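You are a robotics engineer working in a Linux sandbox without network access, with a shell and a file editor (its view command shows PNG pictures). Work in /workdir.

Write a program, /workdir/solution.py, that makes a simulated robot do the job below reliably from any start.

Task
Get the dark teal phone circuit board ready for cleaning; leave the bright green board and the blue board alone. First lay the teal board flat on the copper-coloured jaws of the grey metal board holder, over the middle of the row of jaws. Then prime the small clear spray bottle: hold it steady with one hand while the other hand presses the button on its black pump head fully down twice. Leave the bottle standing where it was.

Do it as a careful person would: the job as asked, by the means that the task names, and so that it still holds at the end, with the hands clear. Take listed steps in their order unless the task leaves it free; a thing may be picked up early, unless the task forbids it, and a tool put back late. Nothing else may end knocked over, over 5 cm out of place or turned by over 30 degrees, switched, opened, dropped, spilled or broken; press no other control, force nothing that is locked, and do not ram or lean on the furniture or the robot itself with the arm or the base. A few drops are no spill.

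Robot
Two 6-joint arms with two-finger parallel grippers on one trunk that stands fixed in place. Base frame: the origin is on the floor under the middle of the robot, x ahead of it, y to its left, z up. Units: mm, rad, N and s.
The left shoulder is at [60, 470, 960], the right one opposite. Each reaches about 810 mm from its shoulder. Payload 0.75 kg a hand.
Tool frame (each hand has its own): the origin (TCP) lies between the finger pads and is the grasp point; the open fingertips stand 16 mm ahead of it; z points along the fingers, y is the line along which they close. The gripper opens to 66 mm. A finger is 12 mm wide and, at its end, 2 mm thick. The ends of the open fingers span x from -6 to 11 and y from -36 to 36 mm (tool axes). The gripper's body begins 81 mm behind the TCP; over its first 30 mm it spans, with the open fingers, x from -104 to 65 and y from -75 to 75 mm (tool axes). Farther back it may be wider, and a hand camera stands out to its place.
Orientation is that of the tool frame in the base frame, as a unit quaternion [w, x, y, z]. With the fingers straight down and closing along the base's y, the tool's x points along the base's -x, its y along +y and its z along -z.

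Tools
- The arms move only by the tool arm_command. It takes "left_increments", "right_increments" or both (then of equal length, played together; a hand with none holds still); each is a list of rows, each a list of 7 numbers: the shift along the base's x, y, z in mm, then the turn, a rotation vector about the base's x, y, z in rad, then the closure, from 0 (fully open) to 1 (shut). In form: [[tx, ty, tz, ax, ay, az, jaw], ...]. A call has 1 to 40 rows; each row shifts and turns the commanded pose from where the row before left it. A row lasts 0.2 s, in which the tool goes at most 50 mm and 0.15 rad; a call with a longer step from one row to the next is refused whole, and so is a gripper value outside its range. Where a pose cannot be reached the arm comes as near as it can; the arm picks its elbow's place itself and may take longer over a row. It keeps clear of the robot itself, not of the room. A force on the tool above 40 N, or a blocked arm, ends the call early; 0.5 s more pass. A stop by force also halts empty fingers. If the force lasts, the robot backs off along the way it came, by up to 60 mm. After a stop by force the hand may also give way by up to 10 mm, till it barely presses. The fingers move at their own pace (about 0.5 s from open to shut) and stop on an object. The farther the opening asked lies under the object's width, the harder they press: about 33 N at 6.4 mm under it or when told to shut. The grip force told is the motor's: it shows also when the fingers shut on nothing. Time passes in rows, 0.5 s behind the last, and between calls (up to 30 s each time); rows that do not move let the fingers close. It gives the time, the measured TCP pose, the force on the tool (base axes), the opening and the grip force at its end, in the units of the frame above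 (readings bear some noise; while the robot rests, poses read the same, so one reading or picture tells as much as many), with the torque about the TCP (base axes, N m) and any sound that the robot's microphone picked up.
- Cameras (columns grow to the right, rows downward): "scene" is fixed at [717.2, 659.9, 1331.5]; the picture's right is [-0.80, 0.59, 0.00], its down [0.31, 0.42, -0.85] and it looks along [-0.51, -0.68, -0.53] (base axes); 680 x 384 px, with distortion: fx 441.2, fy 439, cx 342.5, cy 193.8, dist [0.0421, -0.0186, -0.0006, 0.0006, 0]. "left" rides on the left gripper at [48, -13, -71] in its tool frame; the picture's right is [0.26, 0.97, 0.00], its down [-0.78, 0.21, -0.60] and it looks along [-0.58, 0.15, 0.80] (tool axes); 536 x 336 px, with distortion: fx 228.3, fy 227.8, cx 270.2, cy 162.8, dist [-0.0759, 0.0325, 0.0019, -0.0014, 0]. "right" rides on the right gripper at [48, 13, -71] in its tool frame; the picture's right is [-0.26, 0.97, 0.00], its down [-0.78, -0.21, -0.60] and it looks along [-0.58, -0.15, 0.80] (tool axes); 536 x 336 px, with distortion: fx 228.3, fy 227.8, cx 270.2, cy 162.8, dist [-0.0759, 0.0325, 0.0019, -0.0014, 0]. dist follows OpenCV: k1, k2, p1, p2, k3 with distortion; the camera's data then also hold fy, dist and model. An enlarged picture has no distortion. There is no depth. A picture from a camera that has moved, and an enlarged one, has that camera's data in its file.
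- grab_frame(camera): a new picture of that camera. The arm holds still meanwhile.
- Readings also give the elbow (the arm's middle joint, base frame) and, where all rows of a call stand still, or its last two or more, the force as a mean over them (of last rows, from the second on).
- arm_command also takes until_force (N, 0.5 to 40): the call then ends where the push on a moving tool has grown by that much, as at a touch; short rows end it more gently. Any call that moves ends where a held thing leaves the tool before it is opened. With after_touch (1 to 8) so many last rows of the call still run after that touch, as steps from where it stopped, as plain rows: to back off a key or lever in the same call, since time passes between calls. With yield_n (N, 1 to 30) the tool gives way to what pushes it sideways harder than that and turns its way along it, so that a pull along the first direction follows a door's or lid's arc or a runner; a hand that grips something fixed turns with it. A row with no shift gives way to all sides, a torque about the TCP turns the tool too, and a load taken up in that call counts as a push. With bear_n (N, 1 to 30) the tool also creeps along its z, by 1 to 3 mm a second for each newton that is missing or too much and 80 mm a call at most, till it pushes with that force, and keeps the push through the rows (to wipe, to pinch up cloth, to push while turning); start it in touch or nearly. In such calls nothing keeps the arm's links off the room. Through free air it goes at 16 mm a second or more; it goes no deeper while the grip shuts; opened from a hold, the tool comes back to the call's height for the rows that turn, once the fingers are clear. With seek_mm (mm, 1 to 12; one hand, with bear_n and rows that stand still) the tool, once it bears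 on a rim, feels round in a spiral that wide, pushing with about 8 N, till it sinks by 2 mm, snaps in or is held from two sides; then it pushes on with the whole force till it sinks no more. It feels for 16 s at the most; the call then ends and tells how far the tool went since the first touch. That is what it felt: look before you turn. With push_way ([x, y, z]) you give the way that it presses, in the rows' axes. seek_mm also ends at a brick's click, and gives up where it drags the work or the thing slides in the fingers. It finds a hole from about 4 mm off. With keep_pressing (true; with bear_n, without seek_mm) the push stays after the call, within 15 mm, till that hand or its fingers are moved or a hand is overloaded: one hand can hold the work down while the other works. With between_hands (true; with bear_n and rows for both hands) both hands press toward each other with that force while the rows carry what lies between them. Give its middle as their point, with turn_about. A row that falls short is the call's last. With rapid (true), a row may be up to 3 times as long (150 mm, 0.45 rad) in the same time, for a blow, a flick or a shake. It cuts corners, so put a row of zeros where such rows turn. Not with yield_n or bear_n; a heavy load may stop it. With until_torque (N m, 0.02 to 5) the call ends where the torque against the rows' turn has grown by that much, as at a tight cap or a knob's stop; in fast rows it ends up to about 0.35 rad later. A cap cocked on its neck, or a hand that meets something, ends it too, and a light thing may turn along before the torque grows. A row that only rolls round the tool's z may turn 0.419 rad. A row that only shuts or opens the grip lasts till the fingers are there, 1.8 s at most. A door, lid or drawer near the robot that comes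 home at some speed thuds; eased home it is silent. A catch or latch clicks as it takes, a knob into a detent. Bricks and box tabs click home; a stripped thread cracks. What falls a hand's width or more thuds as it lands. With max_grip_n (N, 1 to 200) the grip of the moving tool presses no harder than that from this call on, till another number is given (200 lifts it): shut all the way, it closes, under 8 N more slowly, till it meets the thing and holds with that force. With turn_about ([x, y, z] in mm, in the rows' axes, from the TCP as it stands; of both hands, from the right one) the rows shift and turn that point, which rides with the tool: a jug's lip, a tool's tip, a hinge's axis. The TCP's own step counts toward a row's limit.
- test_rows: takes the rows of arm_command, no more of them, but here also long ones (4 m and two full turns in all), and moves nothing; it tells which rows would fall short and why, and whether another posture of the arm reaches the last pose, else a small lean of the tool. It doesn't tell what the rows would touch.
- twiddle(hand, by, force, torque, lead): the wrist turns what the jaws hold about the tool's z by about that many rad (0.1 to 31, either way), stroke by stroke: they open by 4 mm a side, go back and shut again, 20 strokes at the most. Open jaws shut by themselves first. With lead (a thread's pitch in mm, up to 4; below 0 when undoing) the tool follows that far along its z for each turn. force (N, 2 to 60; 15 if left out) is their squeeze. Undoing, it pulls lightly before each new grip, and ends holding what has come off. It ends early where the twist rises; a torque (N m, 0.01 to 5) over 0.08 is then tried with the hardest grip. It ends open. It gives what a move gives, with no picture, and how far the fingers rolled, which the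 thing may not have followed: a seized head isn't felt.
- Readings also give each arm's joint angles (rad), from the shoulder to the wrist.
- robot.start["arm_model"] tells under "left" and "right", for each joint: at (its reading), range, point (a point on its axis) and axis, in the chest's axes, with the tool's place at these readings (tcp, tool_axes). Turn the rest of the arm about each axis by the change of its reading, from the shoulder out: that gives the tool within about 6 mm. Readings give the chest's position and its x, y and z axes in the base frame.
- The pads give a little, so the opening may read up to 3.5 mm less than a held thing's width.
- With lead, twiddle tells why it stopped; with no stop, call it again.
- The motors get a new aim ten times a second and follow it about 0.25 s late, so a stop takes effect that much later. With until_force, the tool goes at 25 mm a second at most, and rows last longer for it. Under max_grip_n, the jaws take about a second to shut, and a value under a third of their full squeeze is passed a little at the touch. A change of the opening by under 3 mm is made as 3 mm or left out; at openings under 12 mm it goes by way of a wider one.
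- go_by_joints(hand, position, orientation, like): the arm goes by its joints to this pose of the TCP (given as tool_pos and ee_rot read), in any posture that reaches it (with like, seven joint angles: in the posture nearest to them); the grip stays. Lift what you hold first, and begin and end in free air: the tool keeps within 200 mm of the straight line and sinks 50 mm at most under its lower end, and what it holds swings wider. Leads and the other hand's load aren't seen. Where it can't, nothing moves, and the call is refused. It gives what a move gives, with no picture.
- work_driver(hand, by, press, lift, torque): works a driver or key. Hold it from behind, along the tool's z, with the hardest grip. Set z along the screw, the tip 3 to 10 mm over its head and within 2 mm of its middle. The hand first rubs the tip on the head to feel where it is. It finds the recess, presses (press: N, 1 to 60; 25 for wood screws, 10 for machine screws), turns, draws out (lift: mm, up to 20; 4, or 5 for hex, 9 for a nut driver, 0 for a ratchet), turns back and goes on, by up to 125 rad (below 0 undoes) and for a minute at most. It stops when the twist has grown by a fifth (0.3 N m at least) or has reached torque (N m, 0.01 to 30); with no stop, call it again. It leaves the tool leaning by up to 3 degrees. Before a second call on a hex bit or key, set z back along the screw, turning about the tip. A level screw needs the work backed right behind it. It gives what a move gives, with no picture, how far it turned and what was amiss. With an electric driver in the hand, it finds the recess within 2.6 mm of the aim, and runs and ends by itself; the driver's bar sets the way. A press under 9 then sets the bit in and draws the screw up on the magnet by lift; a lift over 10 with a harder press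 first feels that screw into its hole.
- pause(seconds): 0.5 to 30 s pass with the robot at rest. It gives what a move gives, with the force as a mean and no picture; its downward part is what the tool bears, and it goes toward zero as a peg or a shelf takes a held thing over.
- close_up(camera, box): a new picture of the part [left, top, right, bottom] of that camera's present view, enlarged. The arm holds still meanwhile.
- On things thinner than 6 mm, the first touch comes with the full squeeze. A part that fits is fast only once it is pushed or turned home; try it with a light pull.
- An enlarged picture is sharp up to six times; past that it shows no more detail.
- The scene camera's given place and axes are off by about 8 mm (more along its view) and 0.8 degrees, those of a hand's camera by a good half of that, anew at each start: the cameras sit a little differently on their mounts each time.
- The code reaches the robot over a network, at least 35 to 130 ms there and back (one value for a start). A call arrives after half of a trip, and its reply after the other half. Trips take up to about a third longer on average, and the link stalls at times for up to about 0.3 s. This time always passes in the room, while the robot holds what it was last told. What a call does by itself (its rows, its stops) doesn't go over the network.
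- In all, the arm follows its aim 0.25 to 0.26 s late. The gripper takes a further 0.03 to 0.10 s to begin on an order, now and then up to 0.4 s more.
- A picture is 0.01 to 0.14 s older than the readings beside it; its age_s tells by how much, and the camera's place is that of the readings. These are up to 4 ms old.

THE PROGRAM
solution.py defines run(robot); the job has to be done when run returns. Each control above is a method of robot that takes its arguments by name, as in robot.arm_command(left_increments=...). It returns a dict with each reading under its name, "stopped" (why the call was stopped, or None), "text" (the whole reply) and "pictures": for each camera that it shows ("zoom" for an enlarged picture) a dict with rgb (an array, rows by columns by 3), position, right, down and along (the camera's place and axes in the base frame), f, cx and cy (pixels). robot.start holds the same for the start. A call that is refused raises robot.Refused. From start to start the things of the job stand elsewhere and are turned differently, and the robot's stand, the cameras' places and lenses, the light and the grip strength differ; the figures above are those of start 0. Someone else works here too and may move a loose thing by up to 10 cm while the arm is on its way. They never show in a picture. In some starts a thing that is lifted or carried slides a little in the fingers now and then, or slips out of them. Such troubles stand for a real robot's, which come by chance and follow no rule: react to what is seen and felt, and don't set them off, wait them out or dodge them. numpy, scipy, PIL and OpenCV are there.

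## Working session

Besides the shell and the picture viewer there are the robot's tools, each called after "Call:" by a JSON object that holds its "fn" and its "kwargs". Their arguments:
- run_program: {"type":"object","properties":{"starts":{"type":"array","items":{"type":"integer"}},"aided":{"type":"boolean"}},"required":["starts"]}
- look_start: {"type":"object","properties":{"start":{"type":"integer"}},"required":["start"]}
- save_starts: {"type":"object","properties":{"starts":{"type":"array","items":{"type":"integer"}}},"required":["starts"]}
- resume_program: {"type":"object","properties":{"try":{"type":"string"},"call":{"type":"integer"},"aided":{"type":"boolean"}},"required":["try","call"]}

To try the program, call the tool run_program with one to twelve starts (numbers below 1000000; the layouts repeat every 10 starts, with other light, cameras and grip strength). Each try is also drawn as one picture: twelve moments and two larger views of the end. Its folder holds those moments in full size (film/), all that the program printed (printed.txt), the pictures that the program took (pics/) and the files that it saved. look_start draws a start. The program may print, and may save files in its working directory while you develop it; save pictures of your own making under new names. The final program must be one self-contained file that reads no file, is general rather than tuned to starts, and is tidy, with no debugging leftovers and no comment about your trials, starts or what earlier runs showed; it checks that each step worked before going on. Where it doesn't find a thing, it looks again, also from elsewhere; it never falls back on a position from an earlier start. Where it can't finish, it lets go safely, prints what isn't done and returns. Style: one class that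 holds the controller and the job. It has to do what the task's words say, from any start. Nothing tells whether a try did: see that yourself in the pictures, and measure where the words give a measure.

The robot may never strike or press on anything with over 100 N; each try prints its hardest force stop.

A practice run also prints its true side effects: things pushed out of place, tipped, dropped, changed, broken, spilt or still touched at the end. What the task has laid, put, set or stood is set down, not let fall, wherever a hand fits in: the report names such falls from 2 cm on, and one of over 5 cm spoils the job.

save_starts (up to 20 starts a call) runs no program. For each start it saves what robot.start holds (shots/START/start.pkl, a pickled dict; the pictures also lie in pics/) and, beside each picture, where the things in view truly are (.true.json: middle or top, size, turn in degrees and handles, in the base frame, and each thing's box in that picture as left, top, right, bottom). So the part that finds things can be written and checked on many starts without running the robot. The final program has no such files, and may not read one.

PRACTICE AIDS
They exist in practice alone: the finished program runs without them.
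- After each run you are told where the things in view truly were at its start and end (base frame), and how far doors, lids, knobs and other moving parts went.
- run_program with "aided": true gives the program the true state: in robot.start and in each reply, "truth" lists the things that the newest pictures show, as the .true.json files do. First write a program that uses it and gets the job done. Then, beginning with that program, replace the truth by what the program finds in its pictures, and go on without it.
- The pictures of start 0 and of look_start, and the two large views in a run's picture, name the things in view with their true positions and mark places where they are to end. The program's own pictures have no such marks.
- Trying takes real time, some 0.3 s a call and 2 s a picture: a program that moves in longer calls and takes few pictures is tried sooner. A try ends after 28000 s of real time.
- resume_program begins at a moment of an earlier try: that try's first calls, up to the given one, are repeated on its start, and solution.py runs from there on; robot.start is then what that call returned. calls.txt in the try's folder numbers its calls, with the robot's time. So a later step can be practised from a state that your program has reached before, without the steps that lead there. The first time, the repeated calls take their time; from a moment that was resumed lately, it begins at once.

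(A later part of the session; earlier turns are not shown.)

```bash
cd /workdir; cat > tools.py <<'EOF'
import pickle, numpy as np, cv2
from scipy.spatial.transform import Rotation as Rot
np.set_printoptions(precision=2,suppress=True,linewidth=160)
def load(r): return pickle.load(open(f'runs/{r}/log.pkl','rb'))
def sheet(ims,out,cols=3,scale=1.0):
    ims=[cv2.resize(np.ascontiguousarray(i),None,fx=scale,fy=scale,interpolation=cv2.INTER_AREA if scale<1 else cv2.INTER_CUBIC) for i in ims]
    h=max(i.shape[0] for i in ims);w=max(i.shape[1] for i in ims);rows=(len(ims)+cols-1)//cols
    W=np.zeros((h*rows,w*cols,3),np.uint8)
    for k,i in enumerate(ims):
        if i.ndim==2: i=np.dstack([i]*3)
        W[(k//cols)*h:(k//cols)*h+i.shape[0],(k%cols)*w:(k%cols)*w+i.shape[1]]=i
        cv2.putText(W,str(k),((k%cols)*w+3,(k//cols)*h+14),0,0.5,(255,255,0),1)
    cv2.imwrite(out,W[...,::-1])
def quat(q): return Rot.from_quat([q[1],q[2],q[3],q[0]]).as_matrix()
EOF
python3 -c "
from tools import *
L=load('004_start1')
sheet([e['pic']['rgb'] for e in L if e['tag']=='boardz'],'pics/a.png',3,0.85)
print([round(e['pic']['f']) for e in L if e['tag']=='boardz'])
"
```

```text
[454, 396, 434, 397, 380, 409, 393, 416, 427, 423, 428, 439]
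```

View /workdir/pics/a.png

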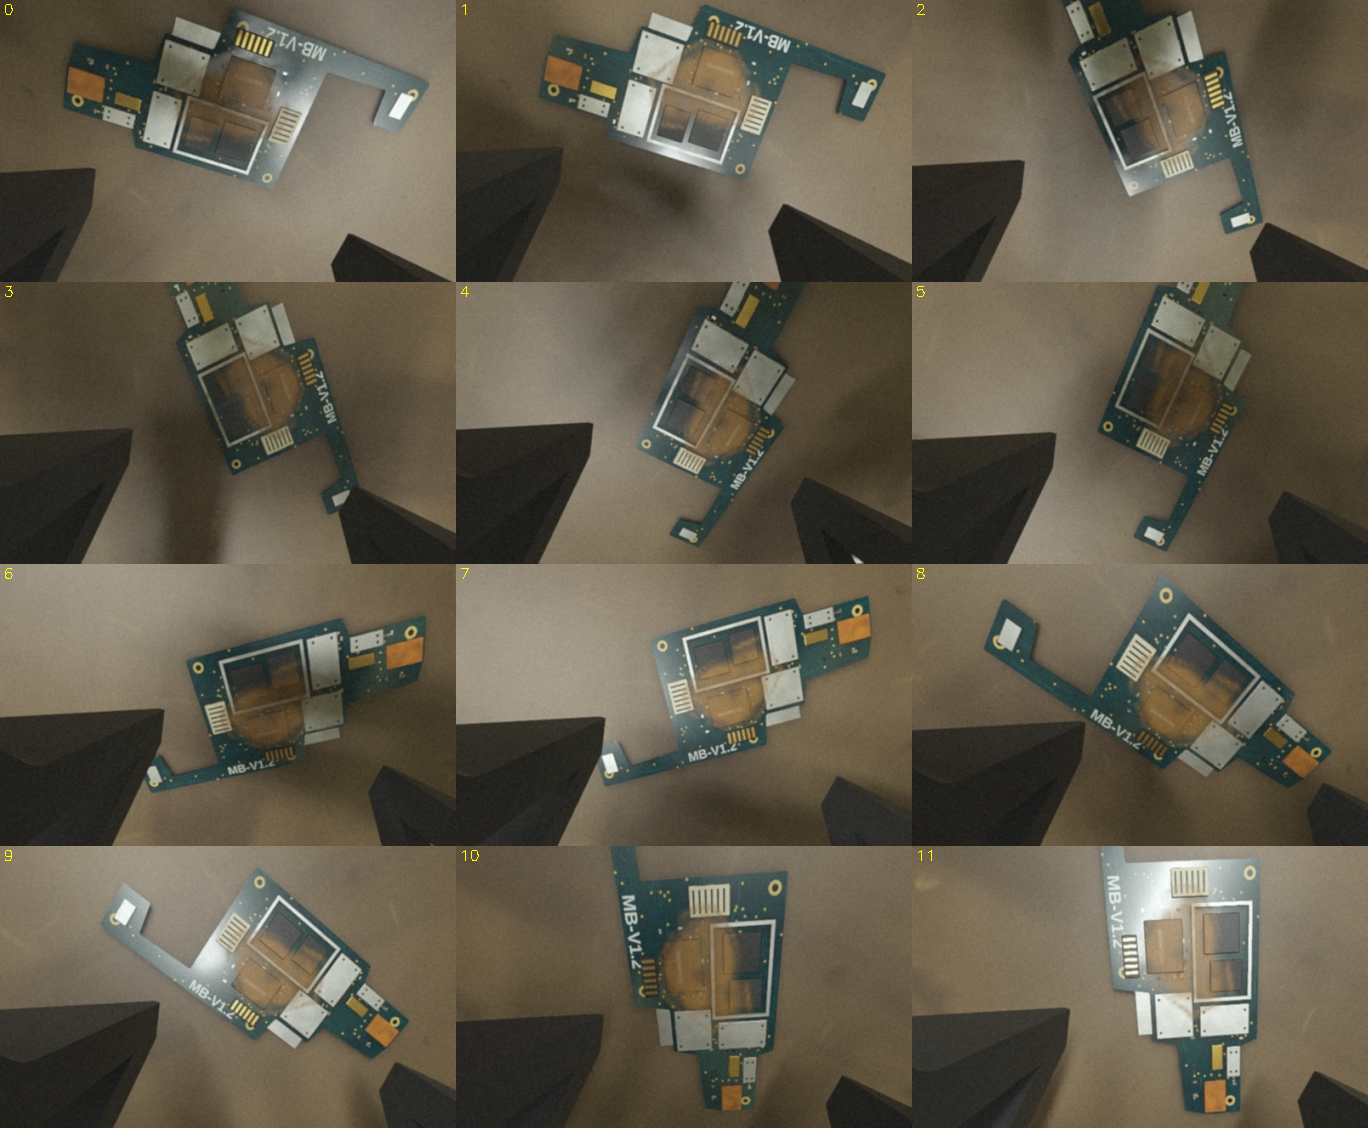

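```bash
cd /workdir; cat > ba_board.py <<'EOF'
from tools import *
from scipy.optimize import least_squares
L=[e for e in load('004_start1') if e['tag']=='boardz']
c=np.array([517,237,741.]); Rb=Rot.from_euler('z',118,degrees=True).as_matrix()
S=8; W,H=150,80
A=np.array([[1/S,0,-W/2],[0,-1/S,H/2],[0,0,1]])   # rectified px -> board xy
def K(p): return np.array([[p['f'],0,p['cx']],[0,p['f'],p['cy']],[0,0,1]])
def ext(p):
    Rc=np.array([p['right'],p['down'],p['along']]); U,_,V=np.linalg.svd(Rc); Rc=U@V
    return Rc@Rb, Rc@(c-p['position'])
def Hom(p,R,t): return K(p)@np.c_[R[:,:2],t]
def rect(p,R,t): return cv2.warpPerspective(p['rgb'],Hom(p,R,t)@A,(W*S,H*S),flags=cv2.WARP_INVERSE_MAP|cv2.INTER_CUBIC)
P=[e['pic'] for e in L]; E=[ext(p) for p in P]
sift=cv2.SIFT_create(contrastThreshold=0.02)
for it in range(3):
    ims=[rect(p,*e) for p,e in zip(P,E)]
    F=[sift.detectAndCompute(cv2.cvtColor(i,cv2.COLOR_RGB2GRAY),None) for i in ims]
    M=[]
    for i in range(12):
        for j in range(i+1,12):
            m=[a for a,b in cv2.BFMatcher().knnMatch(F[i][1],F[j][1],k=2) if a.distance<0.75*b.distance]
            a=np.array([F[i][0][x.queryIdx].pt for x in m]);b=np.array([F[j][0][x.trainIdx].pt for x in m])
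            if len(m)<10: continue
            _,ok=cv2.findHomography(a,b,cv2.RANSAC,4); ok=ok.ravel()>0
            if ok.sum()<10: continue
            f=lambda k,x: cv2.perspectiveTransform(x[None],Hom(P[k],*E[k])@A)[0]
            M.append((i,j,f(i,a[ok]),f(j,b[ok])))
    def un(x): return [(Rot.from_rotvec(x[6*k:6*k+3]).as_matrix()@E[k][0],E[k][1]+x[6*k+3:6*k+6]) for k in range(12)]
    def res(x):
        Hs=[Hom(p,*e) for p,e in zip(P,un(x))]
        r=[(cv2.perspectiveTransform(a[None],Hs[j]@np.linalg.inv(Hs[i]))[0]-b).ravel() for i,j,a,b in M]
        return np.concatenate(r+[x*np.tile([1,1,1,.01,.01,.01],12)])
    s=least_squares(res,np.zeros(72),loss='soft_l1',x_scale=np.tile([.01]*3+[1]*3,12)); E=un(s.x); print(len(M),np.median(abs(s.fun)))
ims=np.array([rect(p,*e) for p,e in zip(P,E)]).astype(np.float32)
ims[ims.sum(3)==0]=np.nan
med=np.nan_to_num(np.nanmedian(ims,0)).astype(np.uint8)
pickle.dump((E,med),open('board_ba.pkl','wb'))
cv2.imwrite('pics/a.png',np.clip(med[...,::-1]*1.3,0,255))
for p,e in zip(P,E): print(np.degrees(Rot.from_matrix(Rb@e[0].T@ext(p)[0]@Rb.T).as_rotvec()))
EOF
python3 ba_board.py 2>&1 | grep -v Warn
```

```text
[ WARN:0@14.339] global loadsave.cpp:1063 imwrite_ Unsupported depth image for selected encoder is fallbacked to CV_8U.
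66 0.24860239633183312
66 0.2431032208902053
66 0.24495514234607185
[-1.82 -1.47  0.04]
[-1.59 -1.27 -0.02]
[-1.34 -2.06 -0.02]
[-1.85 -0.37 -0.34]
[-2.08 -1.69 -0.05]
[-2.35 -0.63 -0.52]
[-2.09 -1.2   0.02]
[-2.74 -0.73 -0.41]
[-2.08 -1.24  0.09]
[-2.3  -1.57  0.33]
[-2.09 -1.21  0.15]
[-1.61 -1.82  0.78]
```

View /workdir/pics/a.png

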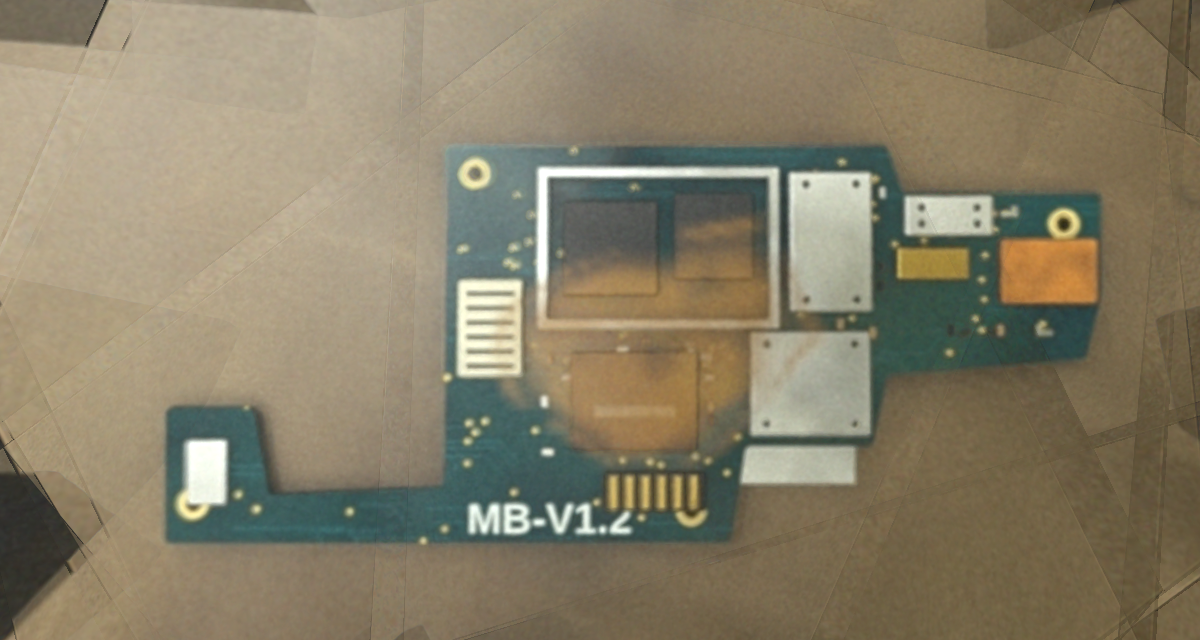

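```bash
cd /workdir; cat > rect_holder.py <<'EOF'
from tools import *
def K(p): return np.array([[p['f'],0,p['cx']],[0,p['f'],p['cy']],[0,0,1]])
def rect(p,c,S=5,W=170,H=130):
    Rb=Rot.from_euler('z',-90,degrees=True).as_matrix()
    A=np.array([[1/S,0,-W/2],[0,-1/S,H/2-20],[0,0,1]])
    Rc=np.array([p['right'],p['down'],p['along']]); R=Rc@Rb; t=Rc@(np.array(c)-p['position'])
    return cv2.warpPerspective(p['rgb'],K(p)@np.c_[R[:,:2],t]@A,(W*S,H*S),flags=cv2.WARP_INVERSE_MAP|cv2.INTER_CUBIC)
L=[e for e in load('004_start1') if e['tag'] in('holderz','sholder')]
L2=[e for e in load('004_start5') if e['tag'] in('holderz','sholder')]
sheet([rect(L[0]['pic'],[471,50,760]),rect(L[1]['pic'],[471,50,760]),rect(L[2]['pic'],[471,50,760]),rect(L2[1]['pic'],[521,50,760])],'pics/a.png',2)
EOF
python3 rect_holder.py
```

```text
(no output)
```

View /workdir/pics/a.png

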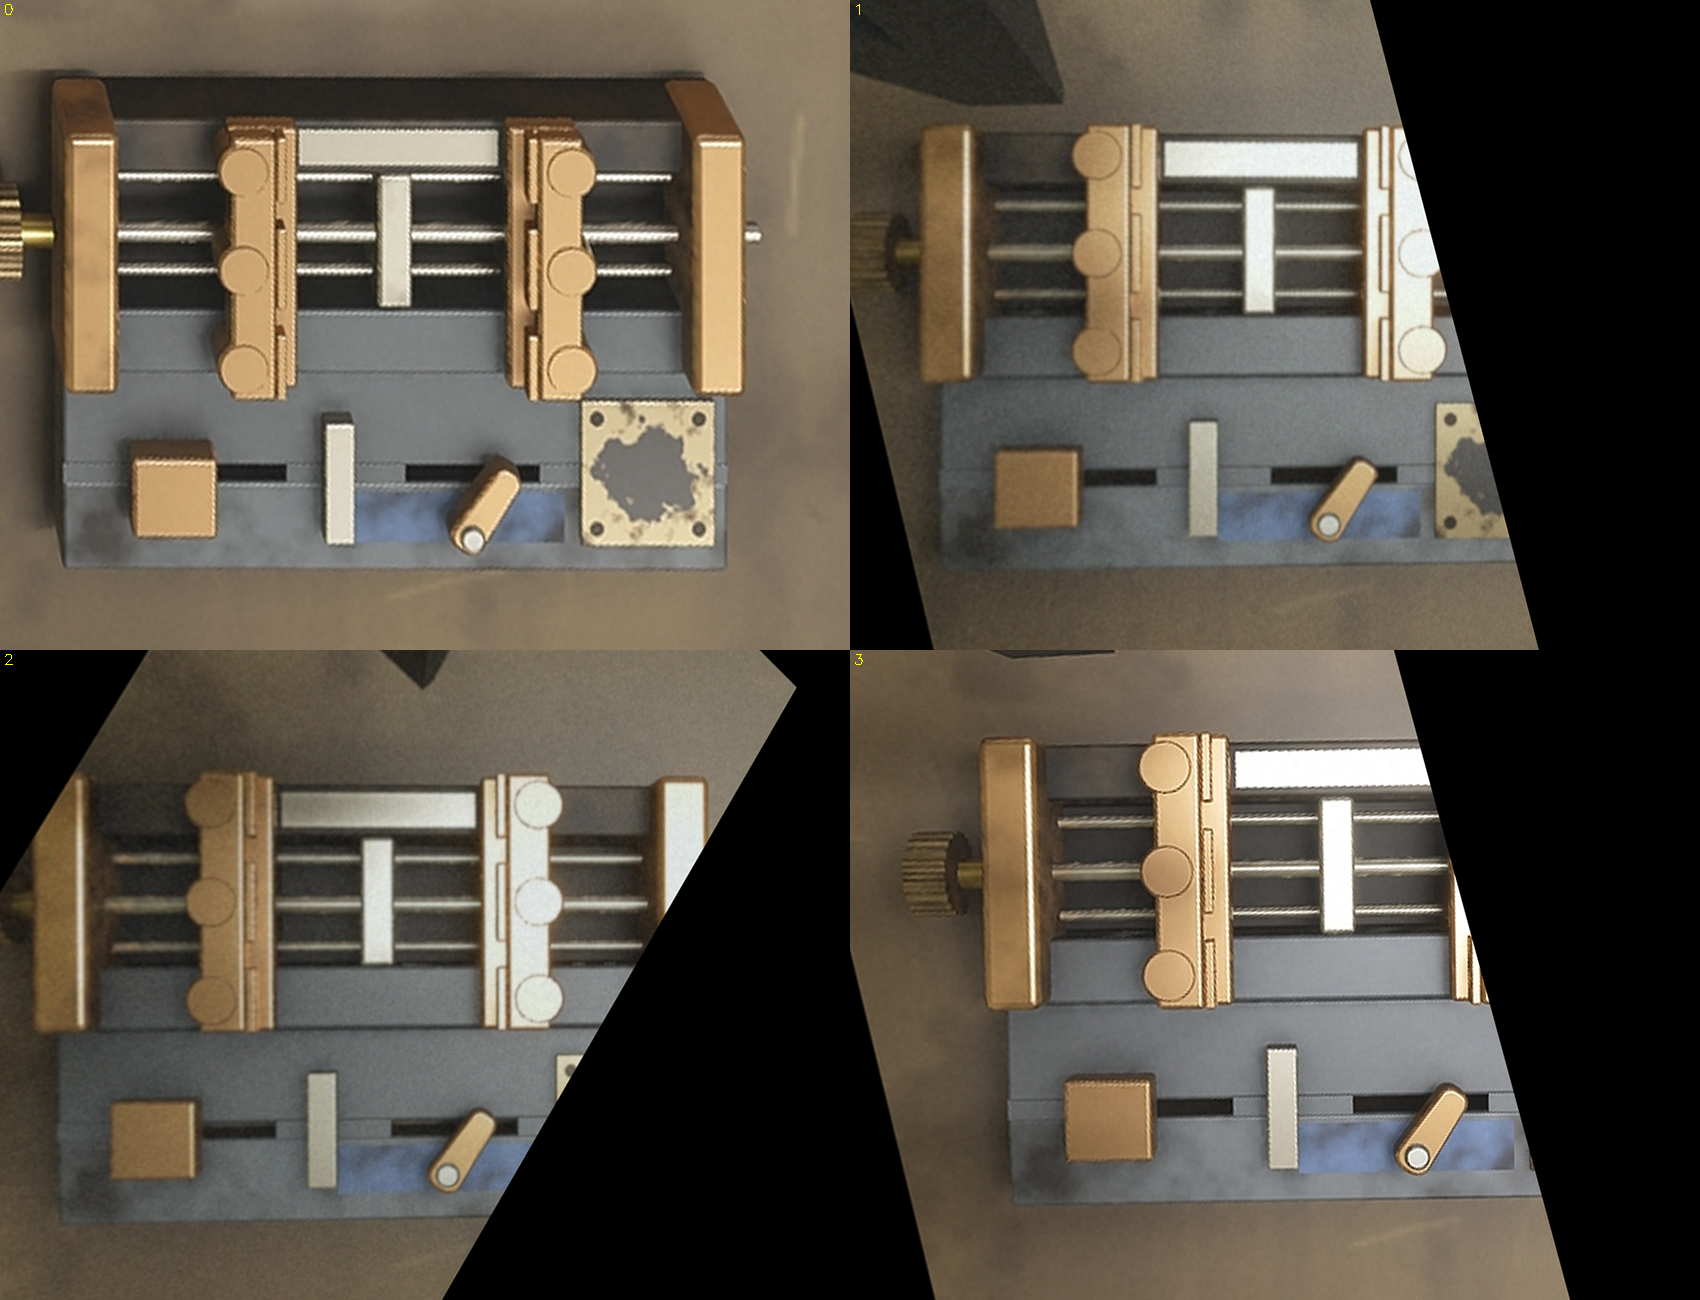

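```bash
cd /workdir; cat > vis.py <<'EOF'
import numpy as np, cv2
from scipy.spatial.transform import Rotation

def turn(v): return Rotation.from_rotvec(v).as_matrix()
def yawed(a): return turn([0,0,a])

def box(x0,x1,y0,y1,z):
    return [(x0,y0,z),(x1,y0,z),(x1,y1,z),(x0,y1,z),(x0,y0,z)]
def ring(x,y,r,z,a0=0,a1=360,n=12):
    return [(x+r*np.cos(a),y+r*np.sin(a),z) for a in np.radians(np.linspace(a0,a1,n+1))]
def sample(lines,step=1.5,counts=None):
    pts,tan,cs=[],[],[]
    for line in lines:
        line=np.array(line,float)
        for a,b in zip(line[:-1],line[1:]):
            L=np.linalg.norm(b-a)
            n=max(1,int(round(L/step))-1) if counts is None else counts[len(cs)]
            cs.append(n)
            s=(np.arange(n)+1)/(n+1)
            pts.append(a+s[:,None]*(b-a)); tan.append(np.tile((b-a)/L,(n,1)))
    return np.vstack(pts),np.vstack(tan),cs

class View:
    def __init__(s,p):
        s.rgb=p['rgb']; s.pos=np.array(p['position'],float)
        u,_,v=np.linalg.svd(np.array([p['right'],p['down'],p['along']],float)); s.R=u@v
        s.f=np.array([p['f'],p.get('fy',p['f'])]); s.c=np.array([p['cx'],p['cy']])
        s.dist=np.array(p.get('dist',np.zeros(5)),float)
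        s.img=cv2.GaussianBlur(np.sqrt(s.rgb.astype(np.float32)+4),(0,0),0.8)
    def project(s,X):
        q=(np.asarray(X,float)-s.pos)@s.R.T
        z=np.maximum(q[...,2],1e-3); x,y=q[...,0]/z,q[...,1]/z
        k1,k2,p1,p2,k3=s.dist; r=np.minimum(x*x+y*y,4); g=1+r*(k1+r*(k2+r*k3))
        return np.stack([x*g+2*p1*x*y+p2*(r+2*x*x),y*g+p1*(r+2*y*y)+2*p2*x*y],-1)*s.f+s.c
    def inside(s,uv,m=2):
        h,w=s.rgb.shape[:2]
        return (uv[...,0]>m)&(uv[...,0]<w-1-m)&(uv[...,1]>m)&(uv[...,1]<h-1-m)
    def at(s,uv,img=None):
        uv=uv.astype(np.float32)
        return cv2.remap(s.img if img is None else img,uv[...,0],uv[...,1],cv2.INTER_LINEAR,borderMode=cv2.BORDER_REPLICATE)
    def edges(s,X,T,reach):
        uv=s.project(X); t=s.project(X+0.2*T)-uv; t/=np.linalg.norm(t,axis=1,keepdims=True)+1e-9
        n=np.c_[-t[:,1],t[:,0]]
        k=int(np.ceil(reach*2))+3; o=np.arange(-k,k+1)*0.5
        base=uv[:,None]+o[None,:,None]*n[:,None]
        a,b,c=[s.at(base+d*t[:,None]) for d in(-1,0,1)]
        prof=(a+b+c)/3
        g=np.linalg.norm(prof[:,2:]-prof[:,:-2],axis=2); o=o[1:-1]
        along=np.linalg.norm(a-c,axis=2)[:,1:-1]/2
        peak=(g[:,1:-1]>=g[:,:-2])&(g[:,1:-1]>g[:,2:])&(along[:,1:-1]<0.6*g[:,1:-1])
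        val=np.sqrt(g[:,1:-1])*peak*np.exp(-0.5*(o[1:-1]/(0.7*reach))**2)
        i=val.argmax(1)+1; r=np.arange(len(i))
        g0,g1,g2=g[r,i-1],g[r,i],g[r,i+1]
        off=o[i]+0.25*(g0-g2)/np.minimum(g0-2*g1+g2,-1e-6)
        w=np.clip((g1-0.1)/0.3,0,1)*(val.max(1)>0)*s.inside(uv)
        return uv+np.where(w>0,off,0)[:,None]*n,n,w

def fit(view,pts,tan,R,t,sig,reaches=(5,4,3,2,1.5,1,1,.7,.7),prior=None):
    R0,t0=prior if prior is not None else (R,t)
    for mm in reaches:
        X=pts@R.T+t
        scale=view.f[0]/np.linalg.norm(t-view.pos)
        reach=max(1.5,mm*scale)
        q,n,w=view.edges(X,tan@R.T,reach)
        for _ in range(3):
            X=pts@R.T+t; uv=view.project(X); r=((q-uv)*n).sum(1)
            G=np.stack([((view.project(X+0.1*e)-uv)*n).sum(1)/0.1 for e in np.eye(3)],1)
            J=np.c_[np.cross(X-t,G),G]
            c=0.35*reach; ww=w/(1+(r/c)**2)**2/c**2/2
            e=np.r_[Rotation.from_matrix(R0@R.T).as_rotvec(),t0-t]
            H=J.T@(J*ww[:,None])+np.diag(1/sig**2)
            d=np.linalg.solve(H,J.T@(ww*r)+e/sig**2)
            R=turn(d[:3])@R; t=t+d[3:]
    seen=view.inside(uv)
    score=(w*(abs(r)<max(0.8,0.4*scale))).sum()/max(seen.sum(),1)
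    return R,t,score,seen.mean(),np.sqrt(np.diag(np.linalg.inv(H)))
def draw(view,pts,R,t,k=2):
    im=cv2.resize(view.rgb,None,fx=k,fy=k,interpolation=cv2.INTER_CUBIC)
    for u in view.project(pts@R.T+t):
        if abs(u).max()<1e4: cv2.circle(im,tuple(np.round(((u+.5)*k-.5)*16).astype(int)),14,(255,0,255),-1,cv2.LINE_AA,4)
    return im
EOF
cat > refine.py <<'EOF'
from tools import *
from vis import *
def refine(lines_of,par,psig,views,poses,sig,rounds=(2,1.5,1,1,.7,.7,.7,.7),verbose=True):
    par=np.array(par,float); par0=par.copy(); psig=np.array(psig,float)
    _,_,cs=sample(lines_of(par))
    for mm in rounds:
        pts,tan,_=sample(lines_of(par),counts=cs)
        dP=np.stack([(sample(lines_of(par+0.01*e),counts=cs)[0]-pts)/0.01 for e in np.eye(len(par))],2)
        H=np.diag(1/psig**2); g=(par0-par)/psig**2; sc=[]
        for k,v in enumerate(views):
            R,t,s,seen,_=fit(v,pts,tan,*poses[k],sig,reaches=(mm*1.5,mm,mm)); poses[k]=(R,t); sc.append(s)
            X=pts@R.T+t; scale=v.f[0]/np.linalg.norm(t-v.pos); reach=max(1.5,mm*scale)
            q,n,w=v.edges(X,tan@R.T,reach); uv=v.project(X); r=((q-uv)*n).sum(1)
            G=np.stack([((v.project(X+0.1*e)-uv)*n).sum(1)/0.1 for e in np.eye(3)],1)
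            J=np.c_[np.cross(X-t,G),G]; K=np.einsum('ni,nij->nj',G@R,dP)
            c=0.5*reach; ww=w/(1+(r/c)**2)**2/c**2
            A=np.linalg.inv(J.T@(J*ww[:,None])+np.diag(1/sig**2)); B=K.T@(J*ww[:,None])
            H+=K.T@(K*ww[:,None])-B@A@B.T; g+=K.T@(ww*r)-B@A@(J.T@(ww*r))
        par=par+np.linalg.solve(H,g)
        if verbose: print(mm,np.mean(sc).round(3))
    return par,poses,sc
EOF
cat > ref_board.py <<'EOF'
from refine import *
out=[(-59,-25),(12.3,-25),(14.1,-12.9),(30.2,-12.9),(32,-4.3),(57.2,-1.6),(59,7),(59,18.9),(33.8,18.9),(32,25),(-23.5,25),(-23.9,-17.8),(-45.9,-18.9),(-47.5,-8),(-59,-8)]
B=[(-12.2,18.5,1.9,22.3,2.4),(-10.8,17.1,3.3,20.9,2.4),(19.6,30.1,4.2,21.8,2.4),(14.8,30,-11.7,1.6,2.4),(13.7,28.2,-17.8,-12.9,1.2),(-22.1,-14.1,-4,8.1,2),(-56.6,-51.3,-20.3,-12,2),(34.3,45.2,13.8,18.7,2),(33.3,42.3,8.2,12.1,2),(46.4,58.5,5,13.3,1.5)]
RG=[(-20,21.5),(54.3,15.2)]
par=np.r_[np.ravel(out),np.ravel(B),np.ravel(RG),1.9,1.2]; ps=np.full(len(par),1.); ps[0]=ps[14]=ps[28]=ps[12]=.01; ps[1]=ps[21]=0.3; ps[-1]=.01
def lines(p):
    o=[(x,y,p[-1]) for x,y in p[:30].reshape(-1,2)]
    return [o+o[:1]]+[box(*b) for b in p[30:80].reshape(-1,5)]+[ring(x,y,p[-2],p[-1],n=8) for x,y in p[80:84].reshape(-1,2)]
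E,_=pickle.load(open('board_ba.pkl','rb'))
L=[e for e in load('004_start1') if e['tag']=='boardz']
views=[View(e['pic']) for e in L]
poses=[(v.R.T@e[0],v.pos+v.R.T@(e[1]+e[0]@[4.2,-3,0])*1.0096-[0,0,1.5]) for v,e in zip(views,E)]
pts,tan,_=sample(lines(par)); sig=np.array([.07,.07,.3,30,30,20])
# second start: search from a small grid
for e in load('004_start5'):
    if e['tag']!='boardz': continue
    t=[t for t in e['truth'] if t['name']=='phone mainboard' and t['centre'][1]>0][0]; v=View(e['pic'])
    c=[fit(v,pts,tan,yawed(np.radians(t['yaw'])),np.array(t['centre'])+[dx,dy,-2],sig) for dx in range(-15,16,5) for dy in range(-15,16,5)]
    b=max(c,key=lambda c:c[2]*c[3]); print(round(b[2],2),round(b[3],2),b[1]-t['centre'],np.degrees(b[0][:2,2]))
    if b[2]>.6: views.append(v); poses.append(b[:2])
par,poses,sc=refine(lines,par,ps,views,poses,sig)
print(np.round(sc,2)); print(par[:30].reshape(-1,2).round(1).tolist()); print(par[30:80].reshape(-1,5).round(1).tolist()); print(par[80:])
pts,tan,_=sample(lines(par))
for v,(R,t) in zip(views,poses): print(t,np.degrees(R[:2,2]),np.degrees(np.arctan2(R[1,0],R[0,0])).round(1),np.degrees(fit(v,pts,tan,R,t,sig,(.7,))[4][:2]))
sheet([draw(views[k],pts,*poses[k]) for k in (0,6,9,14)],'pics/a.png',2,0.75)
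EOF
time python3 ref_board.py
```

```text
0.81 0.12 [11.85  1.57  3.61] [0.47 1.34]
0.85 0.76 [ 8.35 -4.04 10.18] [-1.28 -0.24]
0.86 0.89 [6.07 8.75 5.26] [-1.62 -1.03]
0.9 0.99 [5.41 3.24 8.23] [-1.41 -0.84]
0.88 1.0 [-3.3   7.63  5.29] [-1.82 -1.08]
0.89 1.0 [-1.29  5.18  6.03] [-1.45 -1.84]
0.97 0.91 [-8.43  0.05  5.25] [-0.75 -1.77]
0.95 0.91 [-5.92  1.52  4.85] [-0.72 -2.17]
0.95 0.85 [-5.31 -8.23  4.67] [-1.02 -1.67]
0.93 0.87 [-4.85 -3.46  5.1 ] [ 0.41 -2.32]
0.86 0.83 [  2.88 -12.16   4.96] [-0.83 -0.8 ]
0.76 0.91 [ 0.23 -5.83  6.35] [ 0.26 -3.07]
2 0.893
1.5 0.949
1 0.965
1 0.964
0.7 0.965
0.7 0.968
0.7 0.969
0.7 0.97
[0.98 0.97 0.97 0.93 0.97 0.97 0.94 0.97 0.99 0.98 0.99 0.96 1.   0.98 0.98 0.98 0.96 0.97 0.99 0.98 0.99 0.99 0.93 0.89]
[[-59.0, -24.9], [12.0, -25.0], [13.9, -12.9], [30.0, -12.9], [32.0, -4.0], [56.9, -2.0], [59.0, 6.1], [59.0, 19.2], [34.2, 18.5], [32.0, 25.1], [-24.0, 25.1], [-24.0, -17.8], [-46.0, -18.8], [-48.0, -7.9], [-59.0, -7.9]]
[[-12.1, 18.1, 2.0, 22.2, 2.5], [-10.9, 16.9, 3.1, 20.9, 2.5], [19.5, 29.7, 4.1, 21.5, 2.3], [14.6, 29.4, -11.4, 1.5, 2.2], [13.6, 27.7, -17.8, -13.0, 0.6], [-22.0, -14.2, -4.0, 8.0, 2.4], [-56.0, -51.1, -19.8, -12.0, 1.9], [34.0, 44.9, 13.6, 18.5, 2.2], [33.0, 41.9, 8.1, 11.9, 2.1], [45.9, 57.9, 5.0, 13.1, 2.3]]
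[-20.11  21.57  54.26  15.12   2.08   1.2 ]
[524.98 237.12 738.47] [ 0.39 -2.36] 118.1 [0.25 0.22]
[528.54 235.14 741.96] [-0.16 -1.87] 118.0 [0.2  0.21]
[526.11 244.11 738.71] [ 0.38 -1.93] 118.1 [0.28 0.28]
[529.64 244.47 744.36] [-0.87 -2.5 ] 118.4 [0.28 0.29]
[521.03 248.6  738.95] [ 0.23 -2.33] 118.0 [0.21 0.24]
[521.52 248.39 742.51] [-0.83 -3.27] 118.6 [0.37 0.37]
[513.55 248.33 738.82] [-0.08 -2.87] 118.1 [0.22 0.2 ]
[513.97 249.03 740.6 ] [-0.03 -3.22] 118.5 [0.29 0.33]
[508.89 242.63 738.27] [ 0.14 -2.83] 118.0 [0.23 0.25]
[506.15 242.09 737.84] [ 0.77 -2.88] 117.7 [0.27 0.27]
[510.75 235.9  738.16] [ 0.23 -2.95] 118.0 [0.27 0.33]
[506.17 231.65 737.23] [ 0.89 -2.07] 117.3 [0.27 0.34]
[481.04 327.34 747.31] [-1.6   0.65] 31.0 [2.07 2.4 ]
[477.54 322.06 752.  ] [-1.44  0.65] 30.2 [0.32 0.27]
[475.24 334.84 747.09] [-2.04 -0.4 ] 31.0 [0.24 0.24]
[474.53 329.35 750.34] [-2.21  0.16] 30.4 [0.3  0.27]
[465.9  333.72 747.2 ] [-1.99 -0.7 ] 30.9 [0.23 0.24]
[467.84 331.25 748.25] [-2.25 -0.77] 30.7 [0.26 0.27]
[460.76 326.19 747.19] [-1.77 -0.82] 30.9 [0.3  0.29]
[463.26 327.61 747.03] [-1.69 -1.52] 31.0 [0.36 0.3 ]
[463.88 317.85 746.88] [-1.51 -0.89] 30.9 [0.33 0.28]
[464.32 322.65 747.15] [-0.9  -1.57] 31.2 [0.36 0.32]
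[472.05 313.96 746.96] [-1.44 -0.58] 30.9 [0.27 0.25]
[469.58 320.22 748.78] [-0.82 -1.18] 31.2 [0.31 0.31]
real	0m23.184s
user	0m25.292s
sys	0m0.274s
```

View /workdir/pics/a.png

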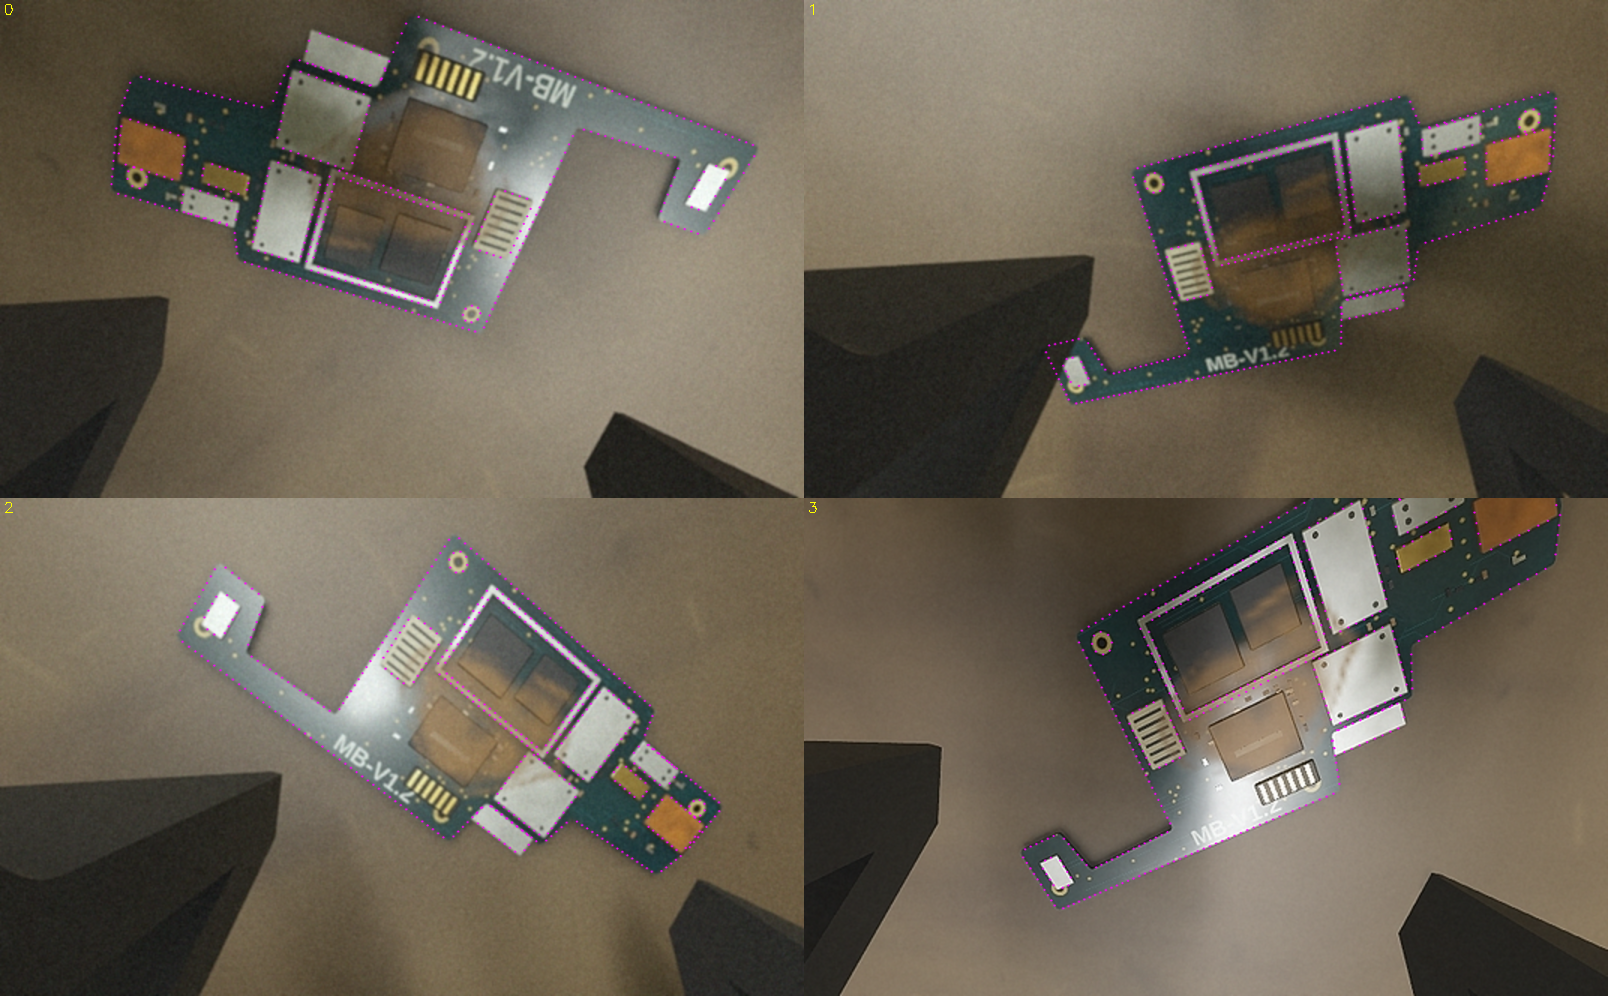

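```bash
cd /workdir; cat > ref_holder.py <<'EOF'
from refine import *
names='ex0 ex1 ey ez jx0 jx1 jy jz cx cy cr cz lx lz sx sy0 sy1 sz bx by bz px py0 py1 pz slot0 slot1 st0 st1 st2 st3 stz ba0 ba1 ba2 ba3 baz sl0 sl1 sl2 sl3 slz'.split()
par=[57.7,68,25.5,20, 26,34.7,25.5,20, 32.5,19.7,5,20, 21,17, 19.7,15,22,14.5, 3,12.5,14, 66,-64,24.5,14, -13,14, 37.5,63.5,-57,-30,14.3, -14.5,-9,-56.6,-33.6,18, -54,-37,-55,-39.4,19]
par=np.array(par,float); ps=np.full(len(par),2.); ps[names.index('pz')]=.01; ps[1]=.05; ps[names.index('sy0')]=2
def lines(p):
    class P: pass
    for n,v in zip(names,p): setattr(P,n,v)
    L=[]
    for s in (-1,1):
        L+=[box(s*P.ex0,s*P.ex1,-P.ey,P.ey,P.ez)]
        L+=[[(s*P.jx0,-P.jy,P.jz),(s*P.jx0,P.jy,P.jz)],[(s*P.lx,-P.jy,P.lz),(s*P.lx,P.jy,P.lz)]]
        L+=[[(s*P.jx1,a,P.jz),(s*P.jx1,b,P.jz)] for a,b in((-15,-5),(5,15))]
        L+=[[(s*24,y,P.jz),(s*33,y,P.jz)] for y in(-P.jy,P.jy)]
        L+=[ring(s*P.cx,k*P.cy,P.cr,P.cz) for k in(-1,0,1)]
        L+=[[(s*40,y,P.pz),(s*56,y,P.pz)] for y in(P.slot0,P.py1)]
    L+=[box(-P.sx,P.sx,P.sy0,P.sy1,P.sz),box(-P.bx,P.bx,-P.by,P.by,P.bz),[(-20,P.slot0,P.pz),(20,P.slot0,P.pz)]]
    L+=[[(-P.px,-27,P.pz),(-P.px,P.py0,P.pz),(P.px,P.py0,P.pz),(P.px,-27,P.pz)]]
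    L+=[box(P.st0,P.st1,P.st2,P.st3,P.stz),box(P.ba0,P.ba1,P.ba2,P.ba3,P.baz),box(P.sl0,P.sl1,P.sl2,P.sl3,P.slz)]
    return L
pts,tan,_=sample(lines(par)); sig=np.array([.07,.07,.3,30,30,20])
views=[];poses=[]
import os
if os.path.exists('hp.pkl'): items=pickle.load(open('hp.pkl','rb'))
else:
    items=[]
    for r,c in (('003_start0',[521,100,740]),('004_start1',[471,50,740]),('004_start5',[521,50,740])):
        for e in load(r):
            if e['tag'] not in('holderz','sholder'): continue
            v=View(e['pic'])
            C=[fit(v,pts,tan,yawed(-np.pi/2),np.array(c,float)+[dx,dy,dz],sig) for dx in range(-15,16,6) for dy in range(-15,16,6) for dz in (0,)]
            b=max(C,key=lambda c:c[2]*c[3]); print(r,round(b[2],2),round(b[3],2),b[1]-c,np.degrees(b[0][:2,2]))
            items.append((e['pic'],b))
    pickle.dump(items,open('hp.pkl','wb'))
for p,b in items:
    if b[2]>.55 and b[3]>.4: views.append(View(p)); poses.append(b[:2])
par,poses,sc=refine(lines,par,ps,views,poses,sig)
print(np.round(sc,2)); print({n:round(float(v),1) for n,v in zip(names,par)})
pts,tan,_=sample(lines(par))
sheet([draw(views[k],pts,*poses[k]) for k in (0,3,6,len(views)-6)],'pics/a.png',2,0.65)
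EOF
time python3 ref_holder.py
```

```text
003_start0 0.54 0.82 [-7.93  4.15  9.31] [ 0.53 -2.18]
003_start0 0.4 0.79 [-3.77  2.24  1.22] [-4.07 -0.5 ]
003_start0 0.48 0.89 [ 1.88 -1.43  4.2 ] [-1.94 -0.22]
003_start0 0.47 0.86 [ 2.2  -0.75  4.49] [-1.56 -0.29]
003_start0 0.6 0.84 [5.67 5.51 8.39] [-0.67  2.24]
003_start0 0.45 0.82 [7.44 8.09 3.77] [-4.11 -0.95]
004_start1 0.63 1.0 [-3.26  6.14  7.09] [ 0.56 -0.87]
004_start1 0.65 0.77 [-5.69  3.39 -0.4 ] [2.58 0.33]
004_start1 0.62 0.79 [-5.39  9.76  1.7 ] [1.31 0.56]
004_start1 0.57 0.84 [-8.69 11.2   1.65] [1.38 0.96]
004_start1 0.59 0.85 [-8.83 12.33  0.62] [0.69 0.28]
004_start1 0.55 0.92 [-3.33 17.1   1.21] [-1.47 -0.13]
004_start1 0.53 1.0 [ 7.65 16.17 -1.87] [ 0.52 -2.06]
004_start5 0.61 1.0 [-7.39  4.18  9.78] [ 0.23 -1.39]
004_start5 0.5 0.63 [  3.5  -11.23   6.09] [-2.59 -1.96]
004_start5 0.51 0.68 [  3.42 -13.27   8.57] [-6.46 -2.39]
004_start5 0.53 0.68 [  3.33 -12.93   8.34] [-6.61 -2.29]
004_start5 0.39 0.69 [ 2.63 -8.96 -2.07] [-2.45 -4.09]
004_start5 0.38 0.74 [ 2.61 -8.66 -2.61] [ 1.58 -6.62]
004_start5 0.48 0.8 [-2.38 -8.93  9.  ] [-2.72  0.34]
2 0.558
1.5 0.686
1 0.731
1 0.755
0.7 0.762
0.7 0.768
0.7 0.773
0.7 0.785
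[0.83 0.76 0.77 0.83 0.81 0.82 0.73 0.73]
{'ex0': 58.2, 'ex1': 68.0, 'ey': 25.3, 'ez': 21.7, 'jx0': 26.0, 'jx1': 34.5, 'jy': 25.4, 'jz': 24.1, 'cx': 32.2, 'cy': 19.8, 'cr': 5.2, 'cz': 23.5, 'lx': 21.4, 'lz': 18.9, 'sx': 20.0, 'sy0': 15.4, 'sy1': 22.6, 'sz': 16.1, 'bx': 3.1, 'by': 12.7, 'bz': 16.4, 'px': 66.7, 'py0': -66.4, 'py1': 24.7, 'pz': 14.0, 'slot0': -13.7, 'slot1': 14.0, 'st0': 37.2, 'st1': 64.6, 'st2': -60.4, 'st3': -32.2, 'stz': 14.6, 'ba0': -14.6, 'ba1': -8.9, 'ba2': -58.9, 'ba3': -35.4, 'baz': 17.3, 'sl0': -53.8, 'sl1': -37.2, 'sl2': -55.9, 'sl3': -40.7, 'slz': 19.6}
real	0m32.103s
user	0m33.227s
sys	0m0.114s
```

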